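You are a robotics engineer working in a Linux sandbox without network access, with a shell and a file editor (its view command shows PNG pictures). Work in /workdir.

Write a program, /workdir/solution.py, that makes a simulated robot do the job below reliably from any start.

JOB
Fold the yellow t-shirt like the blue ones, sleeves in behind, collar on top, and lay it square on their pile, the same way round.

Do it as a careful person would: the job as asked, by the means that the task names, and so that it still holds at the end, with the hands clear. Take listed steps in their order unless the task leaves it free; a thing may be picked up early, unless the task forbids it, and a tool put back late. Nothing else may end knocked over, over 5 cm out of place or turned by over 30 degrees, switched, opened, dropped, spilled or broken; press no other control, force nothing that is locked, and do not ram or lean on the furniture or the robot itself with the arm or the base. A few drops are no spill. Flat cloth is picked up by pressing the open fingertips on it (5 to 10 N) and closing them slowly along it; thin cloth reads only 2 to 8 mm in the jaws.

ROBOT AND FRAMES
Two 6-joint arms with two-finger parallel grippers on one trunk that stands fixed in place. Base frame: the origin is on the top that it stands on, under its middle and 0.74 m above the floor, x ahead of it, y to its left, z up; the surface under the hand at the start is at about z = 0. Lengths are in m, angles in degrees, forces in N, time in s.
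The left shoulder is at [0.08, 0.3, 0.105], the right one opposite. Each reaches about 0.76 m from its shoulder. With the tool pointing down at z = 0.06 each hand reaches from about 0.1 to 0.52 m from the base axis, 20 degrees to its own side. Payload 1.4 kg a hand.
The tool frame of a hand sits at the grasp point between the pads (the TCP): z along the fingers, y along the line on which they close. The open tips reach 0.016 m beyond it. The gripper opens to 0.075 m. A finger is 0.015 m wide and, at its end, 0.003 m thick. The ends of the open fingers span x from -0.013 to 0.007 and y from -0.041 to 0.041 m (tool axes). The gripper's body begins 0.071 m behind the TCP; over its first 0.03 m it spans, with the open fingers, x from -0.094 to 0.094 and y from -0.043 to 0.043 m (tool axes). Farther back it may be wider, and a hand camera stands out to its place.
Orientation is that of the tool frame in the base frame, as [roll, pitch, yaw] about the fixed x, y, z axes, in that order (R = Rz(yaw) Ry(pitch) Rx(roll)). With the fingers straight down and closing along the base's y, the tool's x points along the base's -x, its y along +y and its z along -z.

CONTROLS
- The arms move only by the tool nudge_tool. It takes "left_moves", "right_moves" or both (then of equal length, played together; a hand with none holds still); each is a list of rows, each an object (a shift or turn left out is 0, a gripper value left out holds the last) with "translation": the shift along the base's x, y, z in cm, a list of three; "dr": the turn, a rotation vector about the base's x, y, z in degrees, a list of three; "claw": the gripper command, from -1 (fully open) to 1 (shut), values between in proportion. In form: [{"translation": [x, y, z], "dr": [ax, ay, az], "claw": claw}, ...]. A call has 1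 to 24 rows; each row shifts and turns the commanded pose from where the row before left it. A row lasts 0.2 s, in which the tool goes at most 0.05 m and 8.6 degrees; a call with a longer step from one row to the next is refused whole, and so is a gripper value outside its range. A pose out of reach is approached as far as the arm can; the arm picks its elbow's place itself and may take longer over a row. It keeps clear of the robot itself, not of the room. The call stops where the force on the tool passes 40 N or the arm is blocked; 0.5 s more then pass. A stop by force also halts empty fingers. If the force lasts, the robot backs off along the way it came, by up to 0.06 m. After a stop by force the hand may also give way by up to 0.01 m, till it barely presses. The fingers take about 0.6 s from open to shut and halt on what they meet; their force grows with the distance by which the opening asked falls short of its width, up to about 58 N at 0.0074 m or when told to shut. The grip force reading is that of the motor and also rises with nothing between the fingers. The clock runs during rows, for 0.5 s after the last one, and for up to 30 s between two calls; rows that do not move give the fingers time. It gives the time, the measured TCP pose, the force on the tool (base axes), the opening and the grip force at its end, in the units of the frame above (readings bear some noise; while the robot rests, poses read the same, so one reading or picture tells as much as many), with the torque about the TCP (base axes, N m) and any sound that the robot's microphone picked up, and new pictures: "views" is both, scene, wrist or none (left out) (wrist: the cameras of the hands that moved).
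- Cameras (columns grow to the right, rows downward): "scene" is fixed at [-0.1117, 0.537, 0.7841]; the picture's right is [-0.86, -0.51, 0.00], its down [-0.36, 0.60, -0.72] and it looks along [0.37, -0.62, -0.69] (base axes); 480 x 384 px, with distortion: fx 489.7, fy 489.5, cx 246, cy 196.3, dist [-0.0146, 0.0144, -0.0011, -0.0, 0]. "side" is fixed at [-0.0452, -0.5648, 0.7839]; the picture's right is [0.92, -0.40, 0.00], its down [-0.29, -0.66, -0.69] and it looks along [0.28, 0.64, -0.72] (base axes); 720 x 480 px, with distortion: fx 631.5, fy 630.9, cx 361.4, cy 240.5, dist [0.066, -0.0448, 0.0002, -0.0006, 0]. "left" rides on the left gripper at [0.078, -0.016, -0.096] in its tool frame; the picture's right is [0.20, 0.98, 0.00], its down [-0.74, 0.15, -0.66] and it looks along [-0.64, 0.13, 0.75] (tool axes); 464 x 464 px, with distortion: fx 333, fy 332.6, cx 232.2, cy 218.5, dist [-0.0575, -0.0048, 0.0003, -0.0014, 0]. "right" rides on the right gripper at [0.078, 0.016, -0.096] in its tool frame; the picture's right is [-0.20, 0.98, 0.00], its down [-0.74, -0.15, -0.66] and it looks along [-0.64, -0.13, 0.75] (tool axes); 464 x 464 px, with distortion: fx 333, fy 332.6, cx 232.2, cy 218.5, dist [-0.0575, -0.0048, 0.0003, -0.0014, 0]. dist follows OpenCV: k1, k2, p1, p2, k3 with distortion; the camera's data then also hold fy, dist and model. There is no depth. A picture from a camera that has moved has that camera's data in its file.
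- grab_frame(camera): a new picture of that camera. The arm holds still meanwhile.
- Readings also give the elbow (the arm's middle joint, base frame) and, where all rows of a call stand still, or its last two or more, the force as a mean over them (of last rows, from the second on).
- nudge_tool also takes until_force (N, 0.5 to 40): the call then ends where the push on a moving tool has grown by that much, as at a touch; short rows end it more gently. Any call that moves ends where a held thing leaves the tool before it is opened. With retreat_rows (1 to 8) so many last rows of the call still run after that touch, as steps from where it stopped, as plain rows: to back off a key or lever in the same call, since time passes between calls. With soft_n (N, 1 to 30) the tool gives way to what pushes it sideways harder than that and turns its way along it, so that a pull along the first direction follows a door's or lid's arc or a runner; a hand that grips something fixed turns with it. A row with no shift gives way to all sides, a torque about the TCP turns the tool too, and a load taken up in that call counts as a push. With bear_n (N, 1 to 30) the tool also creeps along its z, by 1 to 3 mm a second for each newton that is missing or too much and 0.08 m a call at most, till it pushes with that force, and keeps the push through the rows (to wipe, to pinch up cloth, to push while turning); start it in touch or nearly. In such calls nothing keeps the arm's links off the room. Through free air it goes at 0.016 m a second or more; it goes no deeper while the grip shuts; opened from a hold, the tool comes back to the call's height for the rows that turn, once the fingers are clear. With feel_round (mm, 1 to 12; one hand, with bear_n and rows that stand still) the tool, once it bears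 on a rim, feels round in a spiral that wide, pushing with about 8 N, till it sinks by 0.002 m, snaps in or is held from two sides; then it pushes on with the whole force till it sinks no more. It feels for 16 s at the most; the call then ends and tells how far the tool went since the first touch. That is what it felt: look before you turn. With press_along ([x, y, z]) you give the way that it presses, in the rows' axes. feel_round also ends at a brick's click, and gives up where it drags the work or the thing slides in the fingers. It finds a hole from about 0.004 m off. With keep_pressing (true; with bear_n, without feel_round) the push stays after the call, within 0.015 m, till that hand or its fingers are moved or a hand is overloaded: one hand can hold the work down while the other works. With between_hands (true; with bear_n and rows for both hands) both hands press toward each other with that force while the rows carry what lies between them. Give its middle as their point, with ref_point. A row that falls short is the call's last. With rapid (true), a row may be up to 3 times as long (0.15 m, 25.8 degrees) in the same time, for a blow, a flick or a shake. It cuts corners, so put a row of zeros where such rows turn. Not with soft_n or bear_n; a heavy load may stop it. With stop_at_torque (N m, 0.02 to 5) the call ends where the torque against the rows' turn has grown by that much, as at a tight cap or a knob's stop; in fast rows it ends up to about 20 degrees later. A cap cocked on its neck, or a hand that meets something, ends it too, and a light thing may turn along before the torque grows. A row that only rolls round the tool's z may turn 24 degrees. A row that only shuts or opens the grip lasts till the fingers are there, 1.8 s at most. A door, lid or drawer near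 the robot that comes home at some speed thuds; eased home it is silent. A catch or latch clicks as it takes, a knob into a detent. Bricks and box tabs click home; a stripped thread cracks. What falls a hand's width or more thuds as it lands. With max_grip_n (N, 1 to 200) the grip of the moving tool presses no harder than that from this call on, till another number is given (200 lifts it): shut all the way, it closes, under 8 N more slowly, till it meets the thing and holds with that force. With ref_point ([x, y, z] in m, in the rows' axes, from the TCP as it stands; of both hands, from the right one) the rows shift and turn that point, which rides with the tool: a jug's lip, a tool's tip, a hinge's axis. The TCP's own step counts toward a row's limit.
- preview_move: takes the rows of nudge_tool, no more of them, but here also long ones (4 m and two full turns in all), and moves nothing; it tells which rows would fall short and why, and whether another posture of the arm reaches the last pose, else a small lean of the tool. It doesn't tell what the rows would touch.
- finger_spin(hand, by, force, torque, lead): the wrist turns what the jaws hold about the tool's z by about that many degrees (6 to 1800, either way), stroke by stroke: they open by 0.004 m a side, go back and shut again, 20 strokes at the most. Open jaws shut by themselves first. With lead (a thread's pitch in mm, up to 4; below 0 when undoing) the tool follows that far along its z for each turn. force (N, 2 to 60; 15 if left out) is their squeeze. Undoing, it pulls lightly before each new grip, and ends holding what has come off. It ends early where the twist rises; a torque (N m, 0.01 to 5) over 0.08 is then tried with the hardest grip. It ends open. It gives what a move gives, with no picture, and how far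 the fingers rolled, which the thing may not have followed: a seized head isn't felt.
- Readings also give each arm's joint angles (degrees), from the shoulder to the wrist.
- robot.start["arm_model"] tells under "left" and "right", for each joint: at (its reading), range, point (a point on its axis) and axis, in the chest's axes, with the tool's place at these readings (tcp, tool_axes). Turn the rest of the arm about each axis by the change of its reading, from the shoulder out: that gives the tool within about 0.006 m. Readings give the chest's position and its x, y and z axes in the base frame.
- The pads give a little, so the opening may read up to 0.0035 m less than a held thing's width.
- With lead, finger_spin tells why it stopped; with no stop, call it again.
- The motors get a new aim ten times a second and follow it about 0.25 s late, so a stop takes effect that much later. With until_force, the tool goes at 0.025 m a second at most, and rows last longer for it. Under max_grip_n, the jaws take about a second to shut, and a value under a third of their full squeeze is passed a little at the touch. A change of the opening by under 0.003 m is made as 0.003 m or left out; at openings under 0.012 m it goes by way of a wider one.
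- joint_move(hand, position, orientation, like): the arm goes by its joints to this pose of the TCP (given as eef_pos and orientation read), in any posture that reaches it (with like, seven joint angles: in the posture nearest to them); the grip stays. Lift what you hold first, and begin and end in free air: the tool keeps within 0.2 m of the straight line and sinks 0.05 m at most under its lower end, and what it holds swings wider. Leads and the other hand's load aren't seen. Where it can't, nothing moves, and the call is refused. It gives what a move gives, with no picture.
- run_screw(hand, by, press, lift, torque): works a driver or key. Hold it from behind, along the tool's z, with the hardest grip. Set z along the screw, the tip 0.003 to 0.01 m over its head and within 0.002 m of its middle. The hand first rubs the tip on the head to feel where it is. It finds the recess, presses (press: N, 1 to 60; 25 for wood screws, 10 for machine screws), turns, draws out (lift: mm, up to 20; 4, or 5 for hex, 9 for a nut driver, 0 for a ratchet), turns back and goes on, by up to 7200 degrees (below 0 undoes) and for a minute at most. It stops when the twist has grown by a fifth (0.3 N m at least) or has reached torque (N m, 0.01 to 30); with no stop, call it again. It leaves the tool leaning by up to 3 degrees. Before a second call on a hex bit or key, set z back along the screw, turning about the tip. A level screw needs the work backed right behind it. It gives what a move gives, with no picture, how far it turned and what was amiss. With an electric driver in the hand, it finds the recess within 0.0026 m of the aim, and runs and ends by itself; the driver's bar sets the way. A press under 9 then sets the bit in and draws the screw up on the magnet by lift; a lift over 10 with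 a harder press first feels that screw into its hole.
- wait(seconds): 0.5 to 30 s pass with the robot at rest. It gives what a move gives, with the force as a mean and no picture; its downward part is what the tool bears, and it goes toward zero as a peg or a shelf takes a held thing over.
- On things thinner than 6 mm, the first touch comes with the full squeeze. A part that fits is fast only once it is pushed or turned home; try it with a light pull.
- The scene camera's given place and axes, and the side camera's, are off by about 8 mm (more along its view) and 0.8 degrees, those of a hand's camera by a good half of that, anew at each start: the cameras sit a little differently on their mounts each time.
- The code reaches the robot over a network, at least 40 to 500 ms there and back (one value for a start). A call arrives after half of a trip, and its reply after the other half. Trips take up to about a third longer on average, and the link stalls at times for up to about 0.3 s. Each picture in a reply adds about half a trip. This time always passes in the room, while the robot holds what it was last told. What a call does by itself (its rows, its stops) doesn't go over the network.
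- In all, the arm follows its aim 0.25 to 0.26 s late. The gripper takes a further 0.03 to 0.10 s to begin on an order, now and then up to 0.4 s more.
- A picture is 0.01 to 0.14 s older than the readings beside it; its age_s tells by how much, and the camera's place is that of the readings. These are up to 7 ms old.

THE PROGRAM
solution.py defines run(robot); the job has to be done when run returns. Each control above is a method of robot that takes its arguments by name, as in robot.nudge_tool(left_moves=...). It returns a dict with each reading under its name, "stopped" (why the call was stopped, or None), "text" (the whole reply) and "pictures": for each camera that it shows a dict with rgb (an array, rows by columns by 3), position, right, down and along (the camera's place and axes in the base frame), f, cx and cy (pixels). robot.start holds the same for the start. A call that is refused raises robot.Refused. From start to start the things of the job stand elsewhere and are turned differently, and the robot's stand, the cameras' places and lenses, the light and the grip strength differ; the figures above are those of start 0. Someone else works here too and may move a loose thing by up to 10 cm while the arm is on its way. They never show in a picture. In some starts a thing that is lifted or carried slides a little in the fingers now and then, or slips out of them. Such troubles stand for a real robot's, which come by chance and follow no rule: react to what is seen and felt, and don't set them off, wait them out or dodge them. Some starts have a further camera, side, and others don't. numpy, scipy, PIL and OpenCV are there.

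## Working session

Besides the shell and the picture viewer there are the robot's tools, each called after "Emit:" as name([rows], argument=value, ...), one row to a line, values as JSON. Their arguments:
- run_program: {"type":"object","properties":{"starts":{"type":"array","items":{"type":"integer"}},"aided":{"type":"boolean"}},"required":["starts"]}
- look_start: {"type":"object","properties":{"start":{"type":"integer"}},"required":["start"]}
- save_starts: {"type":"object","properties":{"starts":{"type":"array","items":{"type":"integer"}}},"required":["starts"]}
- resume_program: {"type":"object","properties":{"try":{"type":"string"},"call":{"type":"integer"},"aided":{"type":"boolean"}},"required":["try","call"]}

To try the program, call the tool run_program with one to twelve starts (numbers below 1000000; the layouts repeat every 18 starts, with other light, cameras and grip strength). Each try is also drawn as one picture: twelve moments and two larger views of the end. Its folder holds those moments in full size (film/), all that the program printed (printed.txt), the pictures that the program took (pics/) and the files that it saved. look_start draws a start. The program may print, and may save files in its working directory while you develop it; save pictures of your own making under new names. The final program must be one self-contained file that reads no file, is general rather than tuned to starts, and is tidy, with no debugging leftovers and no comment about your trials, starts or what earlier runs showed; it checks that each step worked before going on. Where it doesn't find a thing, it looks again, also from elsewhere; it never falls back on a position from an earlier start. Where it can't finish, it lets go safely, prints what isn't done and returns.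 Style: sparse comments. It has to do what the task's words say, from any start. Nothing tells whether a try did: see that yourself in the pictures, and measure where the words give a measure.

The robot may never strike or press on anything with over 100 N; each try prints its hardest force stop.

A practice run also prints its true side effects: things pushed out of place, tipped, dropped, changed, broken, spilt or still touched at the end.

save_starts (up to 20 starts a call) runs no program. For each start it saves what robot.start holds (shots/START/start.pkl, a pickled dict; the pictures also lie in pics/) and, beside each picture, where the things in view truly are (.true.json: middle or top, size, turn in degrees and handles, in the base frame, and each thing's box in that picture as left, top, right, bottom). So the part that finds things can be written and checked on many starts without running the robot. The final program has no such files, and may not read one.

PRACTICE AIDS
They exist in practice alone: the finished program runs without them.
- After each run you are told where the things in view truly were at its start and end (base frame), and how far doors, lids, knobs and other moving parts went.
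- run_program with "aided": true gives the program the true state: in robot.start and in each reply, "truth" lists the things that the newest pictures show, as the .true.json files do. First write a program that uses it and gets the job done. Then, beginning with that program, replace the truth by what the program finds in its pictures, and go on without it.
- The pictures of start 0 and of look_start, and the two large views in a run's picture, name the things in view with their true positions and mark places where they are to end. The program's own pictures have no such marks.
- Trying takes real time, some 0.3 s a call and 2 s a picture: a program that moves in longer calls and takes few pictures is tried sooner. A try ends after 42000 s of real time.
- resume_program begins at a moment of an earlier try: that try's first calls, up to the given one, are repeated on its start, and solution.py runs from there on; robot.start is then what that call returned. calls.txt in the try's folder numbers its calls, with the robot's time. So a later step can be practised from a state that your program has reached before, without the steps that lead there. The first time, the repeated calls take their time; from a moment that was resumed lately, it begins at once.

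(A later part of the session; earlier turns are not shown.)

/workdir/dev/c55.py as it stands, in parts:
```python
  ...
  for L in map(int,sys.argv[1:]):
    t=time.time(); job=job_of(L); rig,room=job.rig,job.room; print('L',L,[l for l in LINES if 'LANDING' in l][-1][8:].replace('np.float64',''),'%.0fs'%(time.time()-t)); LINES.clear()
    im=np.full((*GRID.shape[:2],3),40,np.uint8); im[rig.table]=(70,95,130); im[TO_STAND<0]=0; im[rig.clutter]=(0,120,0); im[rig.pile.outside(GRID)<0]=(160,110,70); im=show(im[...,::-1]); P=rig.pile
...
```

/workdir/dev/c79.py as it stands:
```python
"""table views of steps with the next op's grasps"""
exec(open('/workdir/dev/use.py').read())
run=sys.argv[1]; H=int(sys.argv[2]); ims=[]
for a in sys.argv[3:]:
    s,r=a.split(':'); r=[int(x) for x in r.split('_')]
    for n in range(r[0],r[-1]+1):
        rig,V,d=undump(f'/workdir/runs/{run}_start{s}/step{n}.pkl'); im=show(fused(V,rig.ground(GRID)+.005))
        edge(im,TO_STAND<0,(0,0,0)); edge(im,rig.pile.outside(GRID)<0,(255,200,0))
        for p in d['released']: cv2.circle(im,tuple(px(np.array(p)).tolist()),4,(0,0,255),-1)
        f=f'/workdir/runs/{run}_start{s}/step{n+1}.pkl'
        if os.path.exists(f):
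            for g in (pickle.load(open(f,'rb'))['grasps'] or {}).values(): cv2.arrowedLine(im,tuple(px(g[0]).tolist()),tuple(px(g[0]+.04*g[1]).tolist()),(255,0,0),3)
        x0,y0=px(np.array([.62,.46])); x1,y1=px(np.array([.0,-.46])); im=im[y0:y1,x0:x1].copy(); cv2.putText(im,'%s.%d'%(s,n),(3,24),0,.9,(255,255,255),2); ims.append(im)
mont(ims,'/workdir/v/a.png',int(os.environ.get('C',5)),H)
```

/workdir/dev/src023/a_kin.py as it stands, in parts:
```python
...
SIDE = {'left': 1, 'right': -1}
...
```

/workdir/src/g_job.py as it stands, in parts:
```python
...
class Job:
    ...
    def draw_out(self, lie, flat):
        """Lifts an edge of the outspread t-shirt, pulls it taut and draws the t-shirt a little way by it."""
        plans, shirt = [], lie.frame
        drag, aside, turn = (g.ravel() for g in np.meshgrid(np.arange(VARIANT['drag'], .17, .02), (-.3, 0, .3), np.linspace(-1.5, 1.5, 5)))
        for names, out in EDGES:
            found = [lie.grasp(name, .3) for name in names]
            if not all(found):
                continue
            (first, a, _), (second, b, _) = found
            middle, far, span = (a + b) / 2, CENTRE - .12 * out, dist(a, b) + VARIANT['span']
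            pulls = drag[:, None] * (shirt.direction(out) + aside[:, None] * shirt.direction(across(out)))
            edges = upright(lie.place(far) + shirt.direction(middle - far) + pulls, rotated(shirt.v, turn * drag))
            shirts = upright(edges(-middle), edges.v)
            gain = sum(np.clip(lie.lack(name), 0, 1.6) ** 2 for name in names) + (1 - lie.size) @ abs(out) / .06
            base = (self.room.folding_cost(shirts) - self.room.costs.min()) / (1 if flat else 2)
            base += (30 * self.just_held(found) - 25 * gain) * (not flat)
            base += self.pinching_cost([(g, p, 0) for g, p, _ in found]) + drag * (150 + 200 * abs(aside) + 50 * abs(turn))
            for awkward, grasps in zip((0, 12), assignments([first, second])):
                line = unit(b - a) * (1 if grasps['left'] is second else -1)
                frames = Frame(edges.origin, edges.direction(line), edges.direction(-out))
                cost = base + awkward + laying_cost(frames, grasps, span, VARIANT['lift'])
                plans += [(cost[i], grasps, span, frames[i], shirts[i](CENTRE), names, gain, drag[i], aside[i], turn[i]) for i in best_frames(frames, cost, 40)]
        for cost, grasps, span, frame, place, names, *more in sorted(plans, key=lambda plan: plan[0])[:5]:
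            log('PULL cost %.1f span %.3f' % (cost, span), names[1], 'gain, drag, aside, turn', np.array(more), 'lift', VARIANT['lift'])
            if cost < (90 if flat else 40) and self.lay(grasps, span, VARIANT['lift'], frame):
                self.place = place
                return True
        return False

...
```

View /workdir/v/a.png

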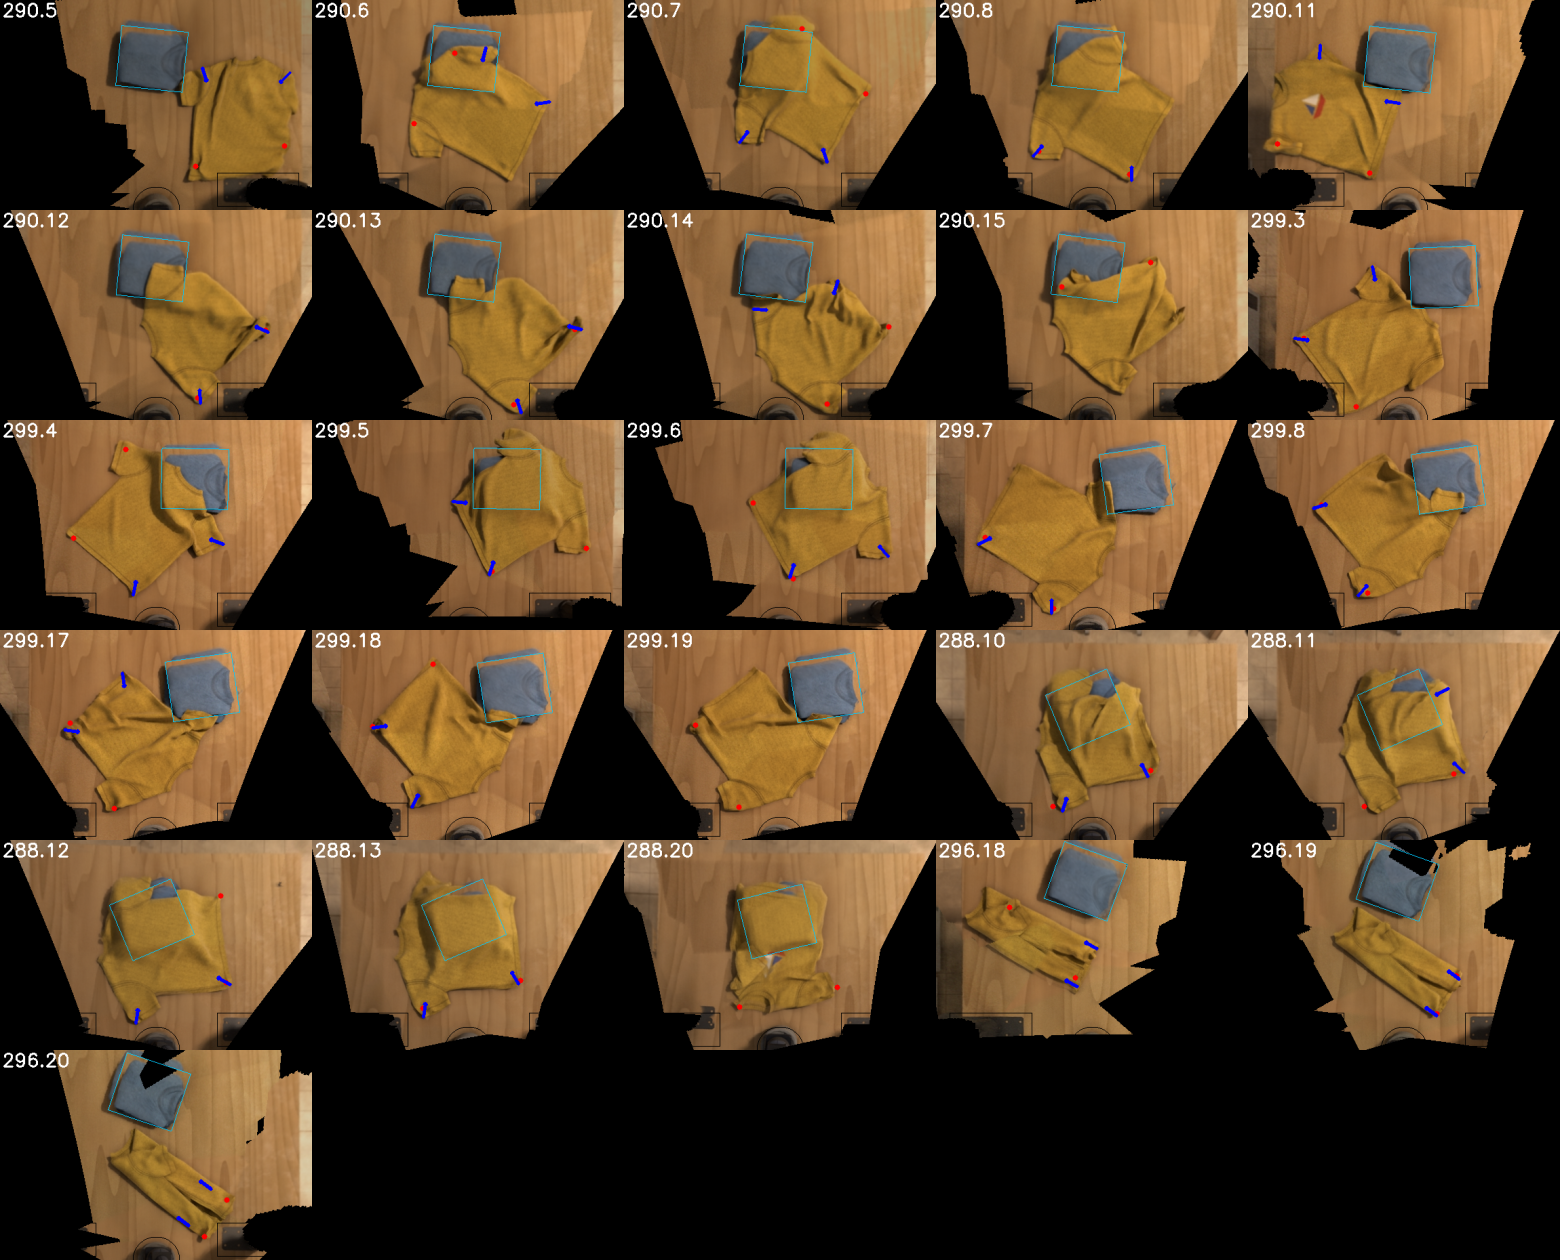

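```bash
cd /workdir; for s in 299:3:8 290:5:9 296:18:21; do IFS=: read a b c <<< $s; sed -n "/NOTE $b /,/NOTE $c /p" runs/023_start$a/log.txt | grep -v '^ *[0-9]* +' | grep -v PILE | sed 's/array//g; s/np.float64//g; s/gain, drag, aside, turn//' | cut -c1-175 | awk '/^PULL/{n++; if(n>2)next} /^NOTE/{n=0} {print}'; echo; done
```

```text
NOTE 3 views 4 hidden 0 cpu 97 (0.89, 0.036)
LIE area 0.107 error 13.2 flap 0.06 wrinkles 33 rough 1.55 size [0.985 0.966] at [0.221 0.08 ] -61.0 print False face -1
PULL cost 113.8 span 0.300 ('cuff', -1)  [ 0.547  0.13   0.    -1.5  ] lift 0.07
PULL cost 118.1 span 0.300 ('cuff', -1)  [ 0.547  0.03  -0.3    1.5  ] lift 0.07
SIDE LAY cost 83.9 span 0.314 face -1 then -1 [-0.119  0.011] [-0.192  0.291] site [0.32 0.03] -45.0 slant 17.0 again 0
plan {'left': (([0.242, 0.324]), -99.0), 'right': (([0.454, 0.094]), -167.0)} cost 125 faults [ 0.04  0.01  0.01  0.04  0.61  0.33 -0.55  0.26  0.  ] at 14 OK
LANDING [11. 23. 58. 46.]
NOTE 4 views 4 hidden 0 cpu 120 (0.92, 0.05)
LIE area 0.111 error 5.1 flap 0.05 wrinkles 49 rough 1.29 size [0.976 1.003] at [0.332 0.025] -45.0 print False face -1
PULL cost 51.0 span 0.294 ('cuff', 1)  [ 0.572  0.03  -0.3   -1.5  ] lift 0.14
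PULL cost 59.0 span 0.269 ('hem', -1)  [ 0.08  0.03 -0.3   0.  ] lift 0.14
SIDE LAY cost 58.0 span 0.298 face -1 then -1 [0.12  0.019] [0.196 0.281] site [ 0.365 -0.165] -60.0 slant 14.5 again 0
plan {'left': (([0.104, 0.068]), -12.0), 'right': (([ 0.254, -0.198]), 68.0)} cost 76 faults [0.01 0.02 0.01 0.02 0.33 0.25 0.03 0.45 0.  ] at 14 OK
NOTE 5 views 4 hidden 0 cpu 130 (0.89, 0.055)
LIE area 0.106 error 7.8 flap 0.08 wrinkles 47 rough 1.56 size [0.951 0.986] at [ 0.37 -0.15] -59.0 print False face -1
PULL cost -11.1 span 0.264 ('hem', -1)  [ 2.989  0.03   0.    -0.75 ] lift 0.07
plan {'left': (([0.38 , 0.046]), -96.0), 'right': (([ 0.164, -0.062]), -16.0)} cost 21 faults [0.18 0.03 0.   0.15 0.28 0.23 0.02 0.02 0.  ] at 3 OK
NOTE 6 views 4 hidden 0 cpu 139 (0.91, 0.052)
LIE area 0.112 error 8.7 flap 0.00 wrinkles 30 rough 1.02 size [0.975 0.982] at [ 0.362 -0.128] -62.0 print False face -1
FOLDING COST 133.21731314670316 79.05117326581502
plan {'left': (([ 0.156, -0.028]), -1.0), 'right': (([ 0.218, -0.318]), 35.0)} cost 5 faults [0.   0.01 0.   0.   0.08 0.21 0.01 0.02 0.  ] at 0 OK
PULL cost 95.8 span 0.296 ('cuff', 1)  [0.731 0.03  0.3   0.75 ] lift 0.14
PULL cost 101.5 span 0.267 ('hem', -1)  [ 0.997  0.03  -0.3    0.75 ] lift 0.14
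SIDE LAY cost 76.2 span 0.302 face -1 then -1 [0.121 0.022] [0.198 0.289] site [0.29  0.105] -120.0 slant 19.5 again 0
plan {'left': (([ 0.156, -0.028]), -18.0), 'right': (([ 0.218, -0.318]), 39.0)} cost 101 faults [0.02 0.03 0.01 0.01 0.37 0.3  0.25 0.36 0.  ] at 27 OK
LANDING [12. 14. 50. 48.]
NOTE 7 views 4 hidden 0 cpu 168 (0.93, 0.058)
LIE area 0.112 error 6.3 flap 0.03 wrinkles 28 rough 0.74 size [0.993 0.966] at [0.283 0.116] -117.0 print False face -1
FOLDING COST 102.38180717556547 78.76596415807379
plan {'left': (([0.254, 0.336]), -50.0), 'right': (([0.05, 0.12]), -10.0)} cost 19 faults [0.11 0.02 0.   0.06 0.54 0.21 0.45 0.22 0.  ] at 3 OK
PULL cost 64.6 span 0.286 ('cuff', -1)  [ 0.532  0.03  -0.3   -1.5  ] lift 0.07
PULL cost 96.0 span 0.296 ('cuff', 1)  [ 0.865  0.03   0.3   -1.5  ] lift 0.07
SIDE LAY cost 69.4 span 0.304 face -1 then -1 [0.108 0.021] [0.191 0.288] site [0.32  0.045] -135.0 slant 17.0 again 1
plan {'left': (([0.254, 0.336]), -64.0), 'right': (([0.05, 0.12]), -0.0)} cost 76 faults [0.08 0.07 0.04 0.03 0.59 0.37 0.22 0.49 0.  ] at 14 OK
NOTE 8 views 4 hidden 0 cpu 180 (0.91, 0.056)

NOTE 5 views 8 hidden 45 cpu 115 (0.82, 0.035)
LIE area 0.101 error 14.1 flap 0.08 wrinkles 48 rough 1.94 size [0.982 0.933] at [ 0.283 -0.252] -2.0 print False face -1
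PULL cost 125.2 span 0.291 ('cuff', -1)  [ 1.195  0.17  -0.3    1.5  ] lift 0.14
PULL cost 141.1 span 0.291 ('cuff', -1)  [ 1.195  0.17  -0.3   -0.75 ] lift 0.14
SIDE LAY cost 73.8 span 0.289 face -1 then -1 [-0.126  0.018] [-0.168  0.279] site [0.305 0.195] 60.0 slant 14.5 again 0
SIDE LAY cost 89.0 span 0.289 face -1 then -1 [-0.126  0.018] [-0.168  0.279] site [0.365 0.105] 45.0 slant 14.5 again 0
SIDE LAY cost 91.5 span 0.289 face -1 then -1 [-0.126  0.018] [-0.168  0.279] site [0.35  0.015] 75.0 slant 14.5 again 0
SIDE LAY cost 106.0 span 0.289 face -1 then -1 [-0.126  0.018] [-0.168  0.279] site [0.35 0.03] 90.0 slant 14.5 again 0
SIDE LAY cost 114.0 span 0.289 face -1 then -1 [-0.126  0.018] [-0.168  0.279] site [0.35 0.06] 60.0 slant 14.5 again 0
SIDE LAY cost 115.7 span 0.289 face -1 then 1 [-0.126  0.018] [-0.168  0.279] site [ 0.305 -0.21 ] -60.0 slant 14.5 again 0
SIDE LAY cost 139.8 span 0.289 face -1 then -1 [-0.126  0.018] [-0.168  0.279] site [ 0.365 -0.03 ] -45.0 slant 14.5 again 0
SIDE LAY cost 147.1 span 0.289 face -1 then -1 [-0.126  0.018] [-0.168  0.279] site [0.29 0.  ] -45.0 slant 14.5 again 0
SIDE LAY cost 152.3 span 0.289 face -1 then 1 [-0.126  0.018] [-0.168  0.279] site [ 0.38 -0.24] -60.0 slant 14.5 again 0
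SIDE LAY cost 153.6 span 0.289 face -1 then 1 [-0.126  0.018] [-0.168  0.279] site [ 0.365 -0.135] -45.0 slant 14.5 again 0
SIDE LAY cost 158.0 span 0.289 face -1 then -1 [-0.126  0.018] [-0.168  0.279] site [ 0.305 -0.03 ] -60.0 slant 14.5 again 0
SIDE LAY cost 160.4 span 0.289 face -1 then 1 [-0.126  0.018] [-0.168  0.279] site [ 0.335 -0.135] -60.0 slant 14.5 again 0
PAIR 5
LAY span 0.251 cost 2.4
plan {'left': (([ 0.42 , -0.136]), -162.0), 'right': (([ 0.406, -0.394]), 135.0)} cost 85 faults [ 0.16  0.03  0.01  0.18  0.6   0.25 -0.39  0.3   0.  ] at 3 OK
NOTE 6 views 4 hidden 0 cpu 125 (0.89, 0.062)
LIE area 0.108 error 6.9 flap 0.06 wrinkles 31 rough 1.20 size [0.983 0.977] at [ 0.303 -0.021] 62.0 print False face -1
PULL cost 3.5 span 0.280 ('cuff', 1)  [ 2.566  0.03   0.    -1.5  ] lift 0.07
plan {'left': (([ 0.48 , -0.052]), 166.0), 'right': (([ 0.32, -0.24]), 98.0)} cost 31 faults [ 0.03  0.02  0.    0.01  0.51  0.25 -0.53  0.03  0.  ] at 27 OK
NOTE 7 views 4 hidden 0 cpu 134 (0.85, 0.056)
LIE area 0.107 error 8.1 flap 0.08 wrinkles 34 rough 1.22 size [0.973 0.984] at [ 0.354 -0.038] 62.0 print False face -1
PULL cost 36.3 span 0.286 ('cuff', -1)  [ 0.749  0.05  -0.3   -0.75 ] lift 0.14
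plan {'left': (([0.2 , 0.12]), -36.0), 'right': (([ 0.142, -0.138]), 19.0)} cost 13 faults [0.   0.01 0.   0.   0.13 0.3  0.06 0.03 0.  ] at 27 OK
NOTE 8 views 4 hidden 0 cpu 145 (0.92, 0.059)
LIE area 0.112 error 7.2 flap 0.01 wrinkles 23 rough 0.85 size [0.987 0.967] at [ 0.3   -0.014] 60.0 print False face -1
FOLDING COST 174.50825001607564 99.12880412756543
plan {'left': (([0.496, 0.004]), -175.0), 'right': (([ 0.328, -0.24 ]), 125.0)} cost 9 faults [ 0.    0.01  0.    0.01  0.59  0.24 -0.15  0.07  0.  ] at 18 OK
plan {'left': (([0.16 , 0.174]), -40.0), 'right': (([ 0.088, -0.116]), 1.0)} cost 8 faults [0.01 0.01 0.   0.01 0.04 0.25 0.05 0.11 0.  ] at 17 OK
HALVING 0.00 cost 111
BY collar 1 cost 6
plan {'left': (([ 0.136, -0.169]), 60.0), 'right': (([ 0.245, -0.233]), 60.0)} cost 213 faults [0.04 0.02 0.03 0.13 0.68 0.17 0.23 0.32 0.31] at 0 OK
HALVING -0.04 cost 122
BY collar 1 cost 26
plan {'left': (([ 0.119, -0.2  ]), 60.0), 'right': (([ 0.228, -0.263]), 60.0)} cost 341 faults [0.08 0.05 0.11 0.24 0.67 0.22 0.42 0.41 0.59] at 4 OK
plan {'left': (([0.316, 0.138]), -120.0), 'right': (([0.425, 0.075]), -120.0)} cost 160 faults [0.08 0.17 0.04 0.09 0.68 0.29 0.4  0.24 0.54] at 17 OK
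plan {'left': (([ 0.15 , -0.146]), 60.0), 'right': (([ 0.259, -0.21 ]), 60.0)} cost 86 faults [0.05 0.14 0.02 0.04 0.67 0.29 0.42 0.21 0.08] at 13 OK
FOLD SIDE -1 [([-0.132, -0.005]), ([-0.216,  0.281])]
plan {'left': (([0.16 , 0.174]), -40.0), 'right': (([ 0.088, -0.116]), 1.0)} cost 8 faults [0.01 0.01 0.   0.01 0.04 0.26 0.06 0.11 0.  ] at 17 OK
NOTE 9 views 4 hidden 0 cpu 201 (0.68, 0.067)

NOTE 18 views 4 hidden 0 cpu 336 (0.45, 0.04)
FOLLOW [-0.008 -0.002] turn 0.00 misfit 0.21
BOX [0.14  0.373] filled 0.97 jut 0.015 crooked 0.023 wrinkles 69 rough 1.13
HALVING -0.18 cost 53
BY collar 1 cost 3
plan {'left': (([ 0.09, -0.13]), 61.0), 'right': (([ 0.2  , -0.192]), 61.0)} cost 184 faults [0.05 0.01 0.02 0.1  0.67 0.18 0.19 0.2  0.08] at 22 OK
plan {'left': (([0.282, 0.212]), -119.0), 'right': (([0.392, 0.15 ]), -119.0)} cost 226 faults [0.2  0.04 0.06 0.62 0.71 0.29 0.16 0.22 0.39] at 3 OK
plan {'left': (([0.187, 0.044]), 61.0), 'right': (([ 0.299, -0.014]), 61.0)} cost 51 faults [0.02 0.02 0.07 0.02 0.68 0.26 0.1  0.11 0.22] at 9 OK
TOW
NOTE 19 views 4 hidden 0 cpu 356 (0.45, 0.038)
BOX [0.141 0.366] filled 0.98 jut 0.012 crooked 0.019 wrinkles 67 rough 1.05
HALVING 0.00 cost 55
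BY collar 1 cost 3
plan {'left': (([ 0.088, -0.117]), 54.0), 'right': (([ 0.189, -0.191]), 54.0)} cost 186 faults [0.03 0.01 0.02 0.01 0.61 0.2  0.37 0.26 0.15] at 24 OK
HALVING -0.04 cost 76
BY collar 1 cost 10
plan {'left': (([ 0.067, -0.145]), 54.0), 'right': (([ 0.169, -0.22 ]), 54.0)} cost 208 faults [0.15 0.03 0.03 0.21 0.73 0.22 0.59 0.27 0.04] at 3 OK
HALVING -0.07 cost 124
BY fold -1 cost 36
plan {'left': (([ 0.155, -0.018]), -126.0), 'right': (([ 0.263, -0.098]), -126.0)} cost 203 faults [0.02 0.03 0.04 0.03 0.62 0.2  0.55 0.22 0.16] at 12 OK
plan {'left': (([0.277, 0.141]), -126.0), 'right': (([0.378, 0.066]), -126.0)} cost 208 faults [0.24 0.35 0.05 0.25 0.73 0.69 0.61 0.4  0.12] at 17 OK
plan {'left': (([ 0.103, -0.096]), 54.0), 'right': (([ 0.21 , -0.163]), 54.0)} cost 117 faults [0.09 0.46 0.07 0.12 0.67 0.4  0.86 0.23 0.36] at 13 OK
TOW
NOTE 20 views 4 hidden 0 cpu 387 (0.44, 0.035)
BOX [0.14  0.362] filled 0.98 jut 0.011 crooked 0.021 wrinkles 74 rough 1.09
HALVING 0.00 cost 112
BY fold -1 cost 36
plan {'left': (([ 0.159, -0.022]), -129.0), 'right': (([ 0.263, -0.107]), -129.0)} cost 218 faults [0.03 0.2  0.16 0.02 0.69 0.25 0.16 0.31 0.2 ] at 12 OK
HALVING 0.07 cost 170
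BY collar 1 cost 3
plan {'left': (([ 0.087, -0.117]), 51.0), 'right': (([ 0.184, -0.197]), 51.0)} cost 189 faults [0.04 0.01 0.02 0.03 0.67 0.21 0.38 0.26 0.21] at 24 OK
HALVING 0.04 cost 173
BY collar 1 cost 7
plan {'left': (([ 0.065, -0.144]), 51.0), 'right': (([ 0.162, -0.224]), 51.0)} cost 207 faults [0.15 0.03 0.08 0.21 0.72 0.23 0.6  0.22 0.1 ] at 7 OK
HALVING -0.04 cost 179
BY fold -1 cost 36
plan {'left': (([ 0.137, -0.05 ]), -129.0), 'right': (([ 0.241, -0.134]), -129.0)} cost 328 faults [0.04 0.54 0.78 0.15 0.64 0.24 0.3  0.53 0.25] at 12 OK
plan {'left': (([0.265, 0.101]), -129.0), 'right': (([0.363, 0.021]), -129.0)} cost 533 faults [0.43 0.54 0.21 0.07 0.78 0.94 0.97 0.63 1.32] at 17 NO
plan {'left': (([0.363, 0.021]), -129.0), 'right': (([0.265, 0.101]), -129.0)} cost 440 faults [0.3  0.46 0.23 0.14 0.55 0.67 0.84 0.89 1.75] at 17 NO
HALVING -0.07 cost 203
BY fold -1 cost 37
plan {'left': (([ 0.115, -0.077]), -129.0), 'right': (([ 0.218, -0.162]), -129.0)} cost 551 faults [0.07 0.84 1.62 0.09 0.67 0.24 0.79 0.49 0.56] at 12 NO
BY fold -1 cost 37
plan {'left': (([ 0.117, -0.079]), -129.0), 'right': (([ 0.216, -0.16 ]), -129.0)} cost 675 faults [0.05 1.15 2.22 0.09 0.67 0.28 0.15 0.52 0.54] at 12 NO
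BY fold 1 cost 77
plan {'left': (([ 0.218, -0.162]), -129.0), 'right': (([ 0.115, -0.077]), -129.0)} cost 623 faults [0.18 0.24 1.52 0.57 0.32 0.25 0.61 0.2  0.39] at 12 NO
BY fold 1 cost 77
plan {'left': (([ 0.216, -0.16 ]), -129.0), 'right': (([ 0.117, -0.079]), -129.0)} cost 584 faults [0.2  0.28 0.73 0.63 0.3  0.55 0.41 0.23 0.24] at 12 OK
plan {'left': (([0.243, 0.074]), -129.0), 'right': (([ 0.341, -0.006]), -129.0)} cost 1182 faults [0.79 0.92 0.9  0.11 0.39 0.97 1.65 0.72 1.8 ] at 18 NO
plan {'left': (([ 0.341, -0.006]), -129.0), 'right': (([0.243, 0.074]), -129.0)} cost 562 faults [0.64 0.42 0.69 0.12 0.55 0.71 1.78 0.46 0.56] at 14 NO
HALVING -0.11 cost 220
BY fold -1 cost 37
plan {'left': (([ 0.093, -0.104]), -129.0), 'right': (([ 0.196, -0.189]), -129.0)} cost 1292 faults [0.11 1.61 4.44 0.12 0.7  0.24 0.28 0.46 0.53] at 12 NO
BY fold -1 cost 37
plan {'left': (([ 0.095, -0.106]), -129.0), 'right': (([ 0.194, -0.187]), -129.0)} cost 1324 faults [0.12 1.65 4.48 0.13 0.71 0.29 0.31 0.48 0.28] at 12 NO
BY collar 1 cost 99
BY collar 1 cost 99
BY fold 1 cost 99
plan {'left': (([ 0.196, -0.189]), -129.0), 'right': (([ 0.093, -0.104]), -129.0)} cost 675 faults [0.18 0.55 1.42 0.53 0.36 0.54 0.44 0.34 0.36] at 13 NO
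BY fold 1 cost 99
plan {'left': (([ 0.194, -0.187]), -129.0), 'right': (([ 0.095, -0.106]), -129.0)} cost 578 faults [0.12 0.43 1.12 0.4  0.32 0.29 0.5  0.32 0.43] at 13 NO
UNTIDY the t-shirt is not folded in half
NOTE 21 views 4 hidden 0 cpu 569 (0.44, 0.035)
```

```bash
cd /workdir; sed -n 140,298p src/b_plan.py
```

```text
            total += cost.min()
        found.append((total, np.clip(path, LOW, HIGH)))
    return [path for total, path in found if total < min(f[0] for f in found) + 60]


def solve(rig, keys, fine=(), close=False):
    """Postures for the keys of one hand or both, and those keys, with one more halfway to each that `fine` lists."""
    n = len(next(iter(keys.values())))
    for ks in keys.values():
        for a, b in zip(ks, ks[1:]):
            b[3:5] *= 1 if a[3:5] @ b[3:5] >= 0 else -1
    stride = 15 if close else 30
    starts = [np.hstack(pair) for twist in (0, .5, -.5) for pair in product(
        *(guesses(h, keys[h], twist) if h in keys else [np.tile(PARKED, (n, 1))] for h in HANDS))]
    keys = {h: np.array(keys.get(h, [idle()] * n)) for h in HANDS}
    found = sorted((refine(rig, Q, keys, stride=stride) for Q in starts), key=lambda f: f[1])[:4]
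    if len(fine):
        keys = {h: halved(k, fine) for h, k in keys.items()}
        found = [refine(rig, halved(Q, fine), keys, stride=.7 * stride) for Q, _ in found]
        if tightness(rig, min(found, key=lambda f: f[1])[0]):
            found += [refine(rig, Q, keys, stride=.7 * stride, stations=(0, 1 / 3, 2 / 3)) for Q, _ in found if tightness(rig, Q)]
    Q, cost = min(found, key=lambda f: f[1] + 4e4 * tightness(rig, f[0]))
    return Q, keys, cost


def tightness(rig, Q):
    return hinge(.004 - clearance(rig, between(Q)))


def halved(rows, fine):
    return np.insert(rows, fine, (rows[fine - 1] + rows[fine]) / 2, 0)


def between(Q):
    return np.linspace(Q, Q[np.r_[1:len(Q), -1]], 6, endpoint=False)


def tips(Q):
    poses = [forward(h, Q[..., 6 * i:6 * i + 6]) for i, h in enumerate(HANDS)]
    return np.stack([p + R @ TIP for p, R, _ in poses], -2)


def transit(rig, start, end):
    """A clear joint path between two postures in free air."""
    n = int(abs(end - start).max() / 14) + 3
    t = np.linspace(0, 1, n + 2)[1:-1, None]
    heights = np.minimum(tips(start)[:, 2], tips(end)[:, 2])
    keys = {h: np.array([key(floor=min(z, .14))] * n) for h, z in zip(HANDS, heights)}
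    found = []
    for detours in ((0, 0), (.5, .5), (.8, 0), (0, .8)):
        bulge = np.repeat(detours, 6) * np.sin(np.pi * t)
        Q = (start + (end - start) * t) * (1 - bulge) + np.tile(PARKED, 2) * bulge
        Q, cost = refine(rig, Q, keys, (start, end), 20, .007)
        lack = hinge(min(.007, clearance(rig, np.array([start, end]))) - clearance(rig, between(np.vstack([start, Q, end]))))
        found.append((cost + 4e4 * lack, Q))
        if lack < .001:
            break
    return np.vstack([min(found, key=lambda f: f[0])[1], end])


def reach_table():
    """How awkward a level pinch is, by distance from the arm's foot and by the jaws' angle to that line."""
    r, jaws, tilt = np.meshgrid(np.arange(0, 1, .01), np.radians(np.arange(0, 181, 10)),
                                np.radians(np.arange(-28, 37, 4)), indexing='ij')
    cost = 99.
    for turn, flip in product((0, -.3, .3, -.6, .6), (0, np.pi)):
        R = tool_axes(jaws + turn + flip, tilt)
        q = inverse('left', at(foot('left')[:2] + r[..., None] * (1, 0)) - R @ TIP, R)
        awkward = (tilt / .65) ** 2 + 4 * turn ** 2 + hinge(8 - slack(q).min(-1)) / 2
        awkward[:26] += (hinge(MARGIN - gaps_to_body(body('left', q[:26])).min(-1)) / .006) ** 2
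        cost = np.minimum(cost, awkward.min(-1))
    r = r[..., 0]
    return cost + (hinge(.2 - r) / .06) ** 2 + (hinge(r - .57) / .025) ** 2


REACH = reach_table()


def reach_cost(h, p, jaws=None):
    out = p - foot(h)[:2]
    turn = 90 + 0 * p[..., 0] if jaws is None else np.degrees(angle(jaws) - angle(out)) % 180
    cost = REACH[np.round(dist(out, 0) * 100).astype(int).clip(0, 99), np.round(turn / 10).astype(int)]
    cramped = hinge(.165 - dist(p, 0)) / .018, hinge(.08 - p[..., 0]) / .025, hinge(.065 - gap_to_bases(at(p))) / .01
    return cost + sum(c ** 2 for c in cramped)


def crossing_cost(left, right):
    """Grows as the arms, reaching for these two places, come in each other's way."""
    def gap(p, a, b):
        return dist(p, a + (b - a) * np.clip(dot(p - a, b - a) / (dot(b - a, b - a) + 1e-9), 0, 1)[..., None])

    a, b = foot('left')[:2], foot('right')[:2]
    cost = 50 * ((angle(left - a) < angle(right - a)) & (angle(right - b) > angle(left - b)))
    for p, arm in ((left, (b, right)), (right, (a, left))):
        apart = gap(p, *arm)
        cost = cost + np.maximum(hinge(np.clip(.75 * dist(left, right), .08, .16) - apart) / .015,
                                 hinge(.126 + .44 * hinge(dist(*arm) - .43) - apart) / .036) ** 2
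    return cost


def holding_cost(hands, places, jaws):
    """Cost of holding one or two places with these hands."""
    cost = sum(reach_cost(*part) for part in zip(hands, places, jaws))
    return cost + (crossing_cost(*(places[hands.index(h)] for h in HANDS)) if len(hands) == 2 else 0)


def choices(count):
    return [HANDS, HANDS[::-1]] if count == 2 else [(h,) for h in HANDS]


def easiest(*stations):
    """Least cost of taking the same hands through stations of (places, jaws)."""
    return np.minimum(*(sum(holding_cost(hands, *s) for s in stations) for hands in choices(len(stations[0][0]))))


def wrist_turn(h, start, jaws, end, turn):
    """Cost of the wrist's roll for turning the jaws by an angle on the way between two places."""
    bearings = [angle(p - foot(h)[:2]) for p in (start, end)]
    first, roll = wrap(angle(jaws) - bearings[0] + np.pi / 2, np.pi), turn - wrap(bearings[1] - bearings[0])
    most = np.min([np.maximum(abs(first + a), abs(first + a + roll)) for a in (-np.pi, 0, np.pi)], 0)
    return (hinge(most - 1.8) / .1) ** 2


PAIR_PLACES = np.stack(np.meshgrid(np.arange(.08, .63, .02), np.arange(-.44, .45, .02), indexing='ij'), -1)


@lru_cache
def pair_table():
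    """How awkward two pinches side by side are, by the way that the pair faces and by its middle."""
    twist, tilt, flip = np.radians(list(product(range(-36, 37, 12), (-42, -30, -20, -10, 0, 10, 20, 30, 42), (0, 180)))).T
    ranks, table = np.unique(np.geomspace(1, 3000, 60).astype(int)) - 1, np.full((24, *PAIR_PLACES.shape[:2]), 99.)
    for i in range(10):
        way = heading(np.radians(15 * i))
        k, R = key(UP, way, SIDE_BY_SIDE[PINCH] * (1, 1, .5, 1, 1)), tool_axes(angle(way) + twist + flip, tilt)
        poses = {h: at(s * PAIR / 2 * across(way)) - aimed(0, R, k) for h, s in SIDE.items()}
        a, b = (balls(h, poses[h], R, np.zeros((len(R), 5, 3)))[:, :ARM] for h in HANDS)
        m, n = np.nonzero([gaps(one, RADII[:ARM], b, RADII[:ARM]).min(-1) > MARGIN - .002 for one in a])
        for j, row in enumerate(at(PAIR_PLACES)[:, :, None]):
            costs, bodies, axes = [], [], np.broadcast_to(R, (len(row), *R.shape))
            for h in HANDS:
                q = inverse(h, row + poses[h], R)
                cost, parts = (aim_errors(q, axes, k) ** 2).sum(-1) + hinge(36 - q[..., 2]) ** 2, body(h, q)
                cost[cost < 99] += (hinge(MARGIN - gaps_to_body(parts[cost < 99]).min(-1)) / .002) ** 2
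                costs.append(cost)
                bodies.append(parts)
            cost = costs[0][:, m] + costs[1][:, n]
            live = np.nonzero(cost.min(1) < 99)[0][:, None]
            best = np.argsort(cost[live[:, 0]])[:, ranks]
            gap = gaps_between(bodies[0][live, m[best]], bodies[1][live, n[best]]).min(-1)
            table[i, j, live[:, 0]] = (cost[live, best] + (hinge(MARGIN - gap) / .002) ** 2).min(-1).clip(0, 99)
        table[-i] = table[i, :, ::-1]
    return np.pad(table, ((0, 1), (0, 0), (0, 0)), 'wrap')


def pair_cost(middle, way):
    """Cost of holding side by side, with the left hand on the left as seen along `way`."""
    index = [np.degrees(angle(way)) % 360 / 15, *np.moveaxis((middle - PAIR_PLACES[0, 0]) / .02, -1, 0)]
    index = np.array(np.broadcast_arrays(*index))
    return ndimage.map_coordinates(pair_table(), index.reshape(3, -1), order=1, cval=99).reshape(index.shape[1:])
```

```bash
cd /workdir; export OMP_NUM_THREADS=1 OPENBLAS_NUM_THREADS=1; python3 dev/ops.py 023 293 307 309 313 316 319 322 | cut -c1-1100; python3 dev/c79.py 023 210 307:10_18 313:2_10 316:2_8
```

```text
== 293 L5 0: a025 r10.? |1: a045 r8.1? TIPS2 no1 |2: a069 r5.4? SIDE |3: a093 r2.7^ SIDE |4: a110 r0.8 fc52/55 FOLD |5: FOLD |6: B0.77 TOW |7: B0.76 HALF |8: P161/179 r0.45 CARRY collar |9: P166/176 r0.67 mis0.68 NEAT  |10: a029 r9.8? |11: a030 r9.7? TIPS |12: a049 r7.7? TIPS2 |13: a072 r6.2^ SIDE PAIR2 MISSED |14: a067 r6.5^ SIDE PAIR2 |15: a095 r2.9? SIDE |16: a099 r2.1^ SIDE |17: a099 r2.0 SIDE |18: a112 r0.7 fc59/51 FOLD |19: FOLD
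== 307 L1 0: a024 r10.? |1: a059 r7.2? SIDE |2: a105 r2.1^ SIDE |3: a116 r0.5 fc77/48 FOLD |4: FOLD |5: B0.44 TOW no10 |6: B0.55 HALF no1 |7: P155/168 r0.86 CARRY collar |8: P166/173 r0.80 mis1.44 X |9: a028 r10.? |10: a047 r7.8^ TIPS |11: a069 r6.8^ SIDE |12: a081 r4.1 SIDE |13: a096 r3.2 SIDE |14: a095 r2.9 SIDE |15: a099 r3.3 PAIR2 |16: a072 r6.7? SIDE |17: a085 r4.8?
== 309 L3 0: a025 r10.? |1: a050 r7.9? TIPS2 |2: a060 r6.3? SIDE |3: a097 r2.3 PULLs |4: a105 r1.4 PULLs |5: a109 r1.1 PULLs MISSED |6: a109 r0.9 fc64/67 FOLD |7: FOLD |8: B0.93 TOW |9: B1.02 HALF |10: P153/182 r0.79 CARRY collar |11: P15/184 r0.92 mis0.69 NEAT  |12: a027 r10.? MIDDLE |13: a043 r8.3? TIPS |14: a052 r7.3^ TIPS2 |15: a052 r7.2? |16: a048 r7.7? TIPS2 |17: a049 r7.7^ |18: a067 r6.8^ PAIR2 |19: a100 r1.9 PULLs |20: a101 r1.8 PULLs
== 313 L7 0: a027 r10.? |1: a048 r7.7? TIPS2 |2: a061 r6.4? SIDE |3: a095 r3.0 SIDE |4: a094 r3.3 SIDE |5: a098 r3.2 PAIR2 |6: a082 r4.0^ SIDE |7: a096 r2.9 SIDE |8: a098 r2.3 |9: a052 r7.3? TIPS2 |10: a077 r4.5? SIDE |11: a089 r4.2? SIDE |12: a112 r1.1 fc134/80 FOLD |13: FOLD |14: B0.76 TOW |15: B0.65 TOW no2 |16: B0.81 HALF |17: P174/186 r0.59 CARRY fold |18: P19/189 r0.91 mis0.92 NEAT
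== 316 L10 0: a027 r10.? |1: a044 r8.1? TIPS2 |2: a062 r6.8? SIDE |3: a094 r3.2 SIDE |4: a093 r2.7^ SIDE |5: a102 r2.1^ SIDE |6: a099 r2.1 PULLs |7: a103 r1.6 PULLs |8: a111 r0.7 fc63/57 FOLD |9: FOLD |10: B0.51 TOW |11: B0.59 HALF |12: P165/171 r0.77 CARRY collar |13: P172/191 r0.80 mis0.98 NEAT
== 319 L13 0: a029 r9.9? MISSED |1: a030 r9.8? |2: a045 r8.0? TIPS2 |3: a071 r6.8? SIDE |4: a098 r2.4^ SIDE PAIR2 no10 |5: a066 r5.8? SIDE |6: a112 r0.7^ SIDE no1 |7: a107 r1.1 PULLs |8: a114 r0.6 fc82/59 FOLD |9: FOLD |10: B1.03 HALF |11: P155/176 r0.69 CARRY collar MISSED |12: P158/176 r0.91 CARRY fold |13: P169/18 r0.69 mis0.36 NEAT
== 322 L16 0: a025 r10.? |1: a047 r7.9? TIPS2 |2: a066 r6.1? SIDE |3: a111 r1.3 PULLh |4: a114 r0.6 fc149/62 PULLs |5: a115 r0.6 fc68/62 FOLD |6: FOLD |7: B1.03 TOW no1 |8: B1.20 HALF no2 |9: P146/182 r1.08 CARRY collar collar MISSED no1 |10: P146/177 r1.09 CARRY fold |11: P165/184 r0.49 mis0.54 NEAT  |12: a031 r9.7? |13: a038 r8.9? TIPS |14: a047 r7.9? TIPS2 |15: a079 r6.5? SIDE no1 |16: a098 r3.1 SIDE |17: a097 r2.7 SIDE |18: a100 r2.7 PULLs |19: a102 r2.0 PULLh |20: a090 r3.1? SIDE |21: a114 r1.3 PULLhTraceback (most recent call last):
  File "/workdir/dev/c79.py", line 7, in <module>
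    rig,V,d=undump(f'/workdir/runs/{run}_start{s}/step{n}.pkl'); im=show(fused(V,rig.ground(GRID)+.005))
            ~~~~~~^^^^^^^^^^^^^^^^^^^^^^^^^^^^^^^^^^^^^^^^^^^^^
  File "<string>", line 19, in undump
FileNotFoundError: [Errno 2] No such file or directory: '/workdir/runs/023_start307/step18.pkl'
```

```bash
cd /workdir; export OMP_NUM_THREADS=1 OPENBLAS_NUM_THREADS=1; python3 dev/c79.py 023 210 307:11_17 313:2_8 316:2_6 322:15_20
```

```text
(no output)
```

View /workdir/v/a.png

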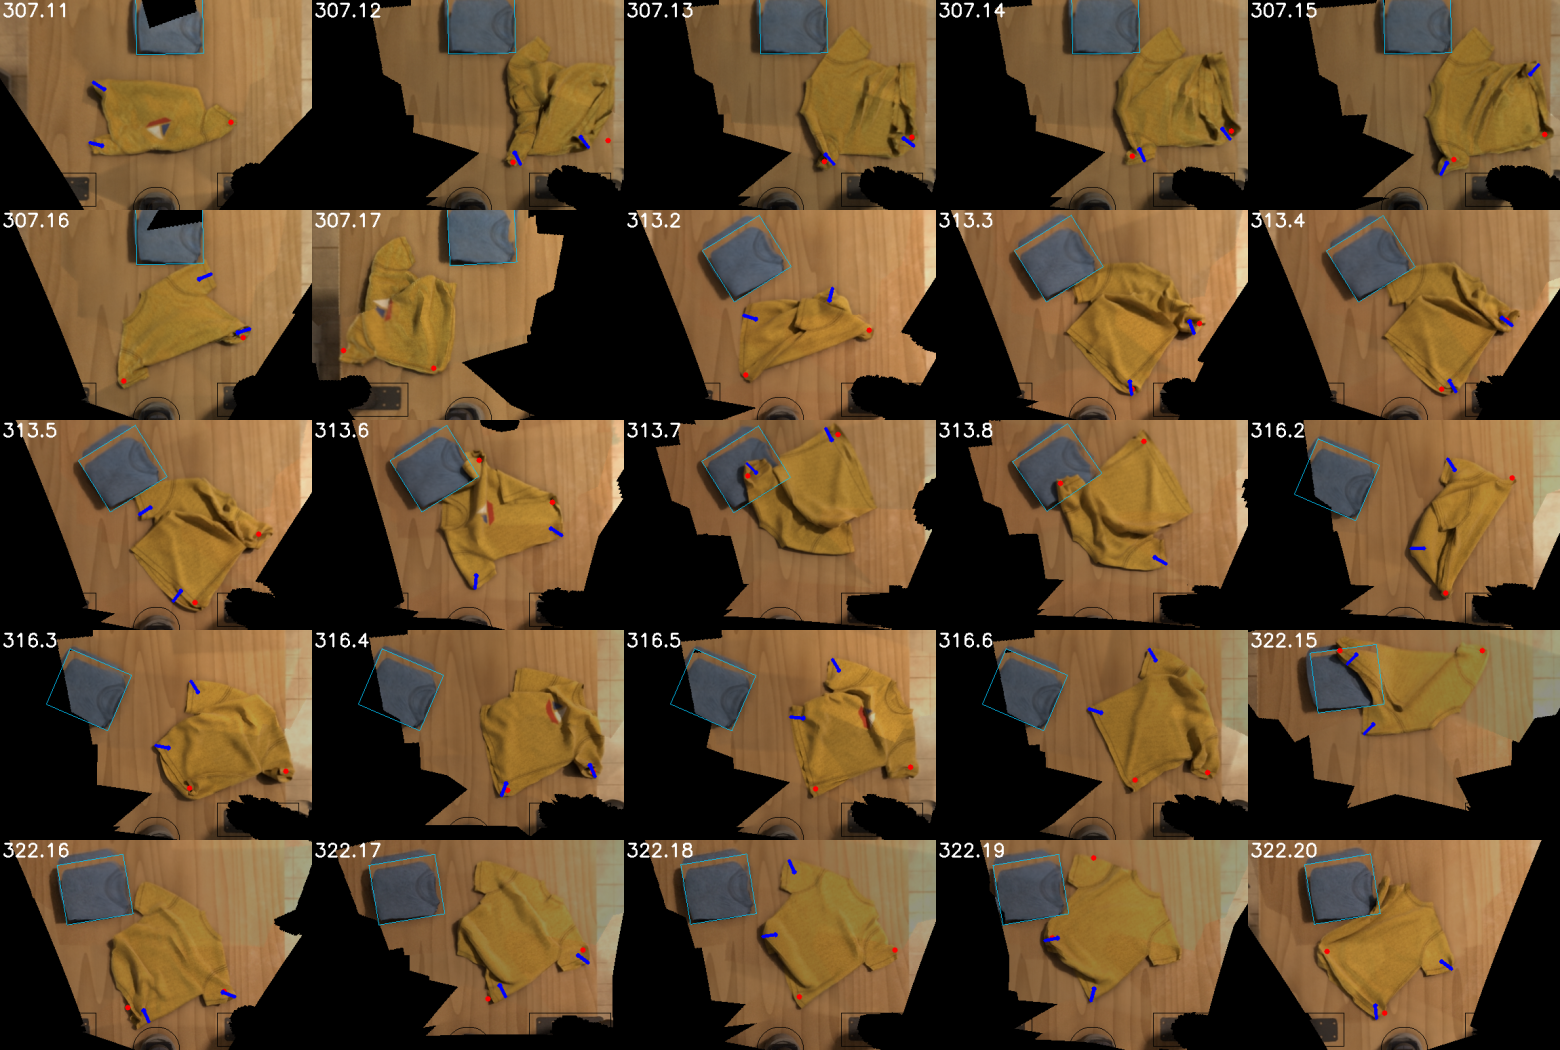

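```bash
cd /workdir; cat > dev/c80.py <<'EOF'
"""outcomes of side lays and pulls"""
import glob,sys,numpy as np
rows=[]
def lie(b):
    l=[x for x in b.split('\n') if x.startswith('LIE')]
    if not l: return None
    w=l[0].split(); return float(w[2]),float(w[10]),int(w[-1])
for run in sys.argv[1:]:
  for d in sorted(glob.glob(f'/workdir/runs/{run}_start*/')):
    L=open(d+'log.txt').read().split('NOTE ')[1:]
    for n in range(len(L)-1):
        a,b=lie(L[n]),lie(L[n+1])
        if not a or not b or 'MISSED' in L[n] or 'FOLD SIDE' in L[n]: continue
        l=[x for x in L[n].split('\n') if x.startswith(('SIDE LAY','PULL','PAIR','TIPS','LAY','MIDDLE'))][-1]
        if l.startswith('SIDE'): k='side again %s from %s'%(l.split()[-1],'open' if a[0]>.088 else 'fold')
        elif l.startswith('PULL'): k='pull %s %s'%(l.split("('")[1][:3],l.split()[-1])
        else: continue
        rows.append((k,a[1],b[1],b[2]))
for k in sorted({r[0] for r in rows}):
    R=[r for r in rows if r[0]==k]; x=np.array([r[1:] for r in R])
    print(k,len(R),'median %.1f -> %.1f  <1.1: %.2f <2.3: %.2f'%(np.median(x[:,0]),np.median(x[:,1]),(x[:,1]<1.1).mean(),(x[:,1]<2.3).mean()),' '.join('%.1f>%.1f'%(a,b) for a,b,_ in sorted(x.tolist())) if 'fold' not in k else '')
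EOF
python3 dev/c80.py 021 023 | cut -c1-700
```

```text
pull cuf 0.07 9 median 1.3 -> 1.2  <1.1: 0.44 <2.3: 0.89 0.7>0.7 1.1>0.8 1.2>0.6 1.2>1.2 1.3>1.5 1.6>1.6 1.7>0.7 2.3>1.5 2.4>2.7
pull cuf 0.14 9 median 1.5 -> 1.2  <1.1: 0.33 <2.3: 1.00 1.0>0.8 1.1>0.9 1.2>0.8 1.4>1.1 1.5>1.2 1.6>1.3 2.0>1.8 2.1>1.7 2.8>2.0
pull hem 0.07 2 median 1.8 -> 2.1  <1.1: 0.50 <2.3: 0.50 1.6>1.0 2.0>3.1
pull hem 0.14 3 median 2.0 -> 1.0  <1.1: 0.67 <2.3: 1.00 1.3>0.7 2.0>1.0 2.3>1.5
side again 0 from fold 58 median 5.9 -> 2.5  <1.1: 0.10 <2.3: 0.43 
side again 0 from open 52 median 2.0 -> 1.6  <1.1: 0.27 <2.3: 0.62 0.6>3.3 0.7>1.2 0.9>2.4 0.9>0.9 1.0>1.1 1.0>2.6 1.0>0.7 1.2>1.0 1.3>1.6 1.4>2.3 1.5>1.4 1.5>1.1 1.5>1.4 1.5>0.9 1.6>1.3 1.6>2.3 1.6>0.8 1.6>1.0 1.6>3.8 1.8>1.5 1.8>2.2 1.8>0.7 1.9>1.0 1.9>2.5 2.0>0.6 2.0>1.2 2.0>2.5 2.0>1.6 2.1>4.4 2.1>0.5 2.2>2.1 2.2>1.6 2.2>1.1 2.3>3.0 2.4>2.8 2.4>2.6 2.5>2.6 2.5>4.2 2.6>2.5 2.6>0.8 2.6>1.0 2.6>2.4 2.8>0.9 2.8>1.5 2.8>1.8 2.9>2.9 3.0>2.1 3.1>1.4 3.1>2.7 3.2>2.8 3.2>2.8 4.3>1.1
side again 1 from fold 5 median 4.8 -> 4.2  <1.1: 0.00 <2.3: 0.00 
side again 1 from open 31 median 2.5 -> 2.2  <1.1: 0.10 <2.3: 0.55 0.7>1.1 1.4>3.2 1.5>0.9 1.7>1.5 1.7>2.2 1.7>2.3 1.9>1.6 2.0>1.6 2.1>0.8 2.1>2.1 2.2>2.7 2.3>2.0 2.3>2.9 2.4>1.9 2.4>0.9 2.5>1.1 2.6>2.0 2.6>2.8 2.7>2.8 2.8>2.2 2.9>3.0 2.9>3.4 3.0>2.4 3.0>1.8 3.1>3.3 3.2>1.4 3.3>2.9 3.3>3.2 3.4>2.4 3.8>3.6 4.4>3.4
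```

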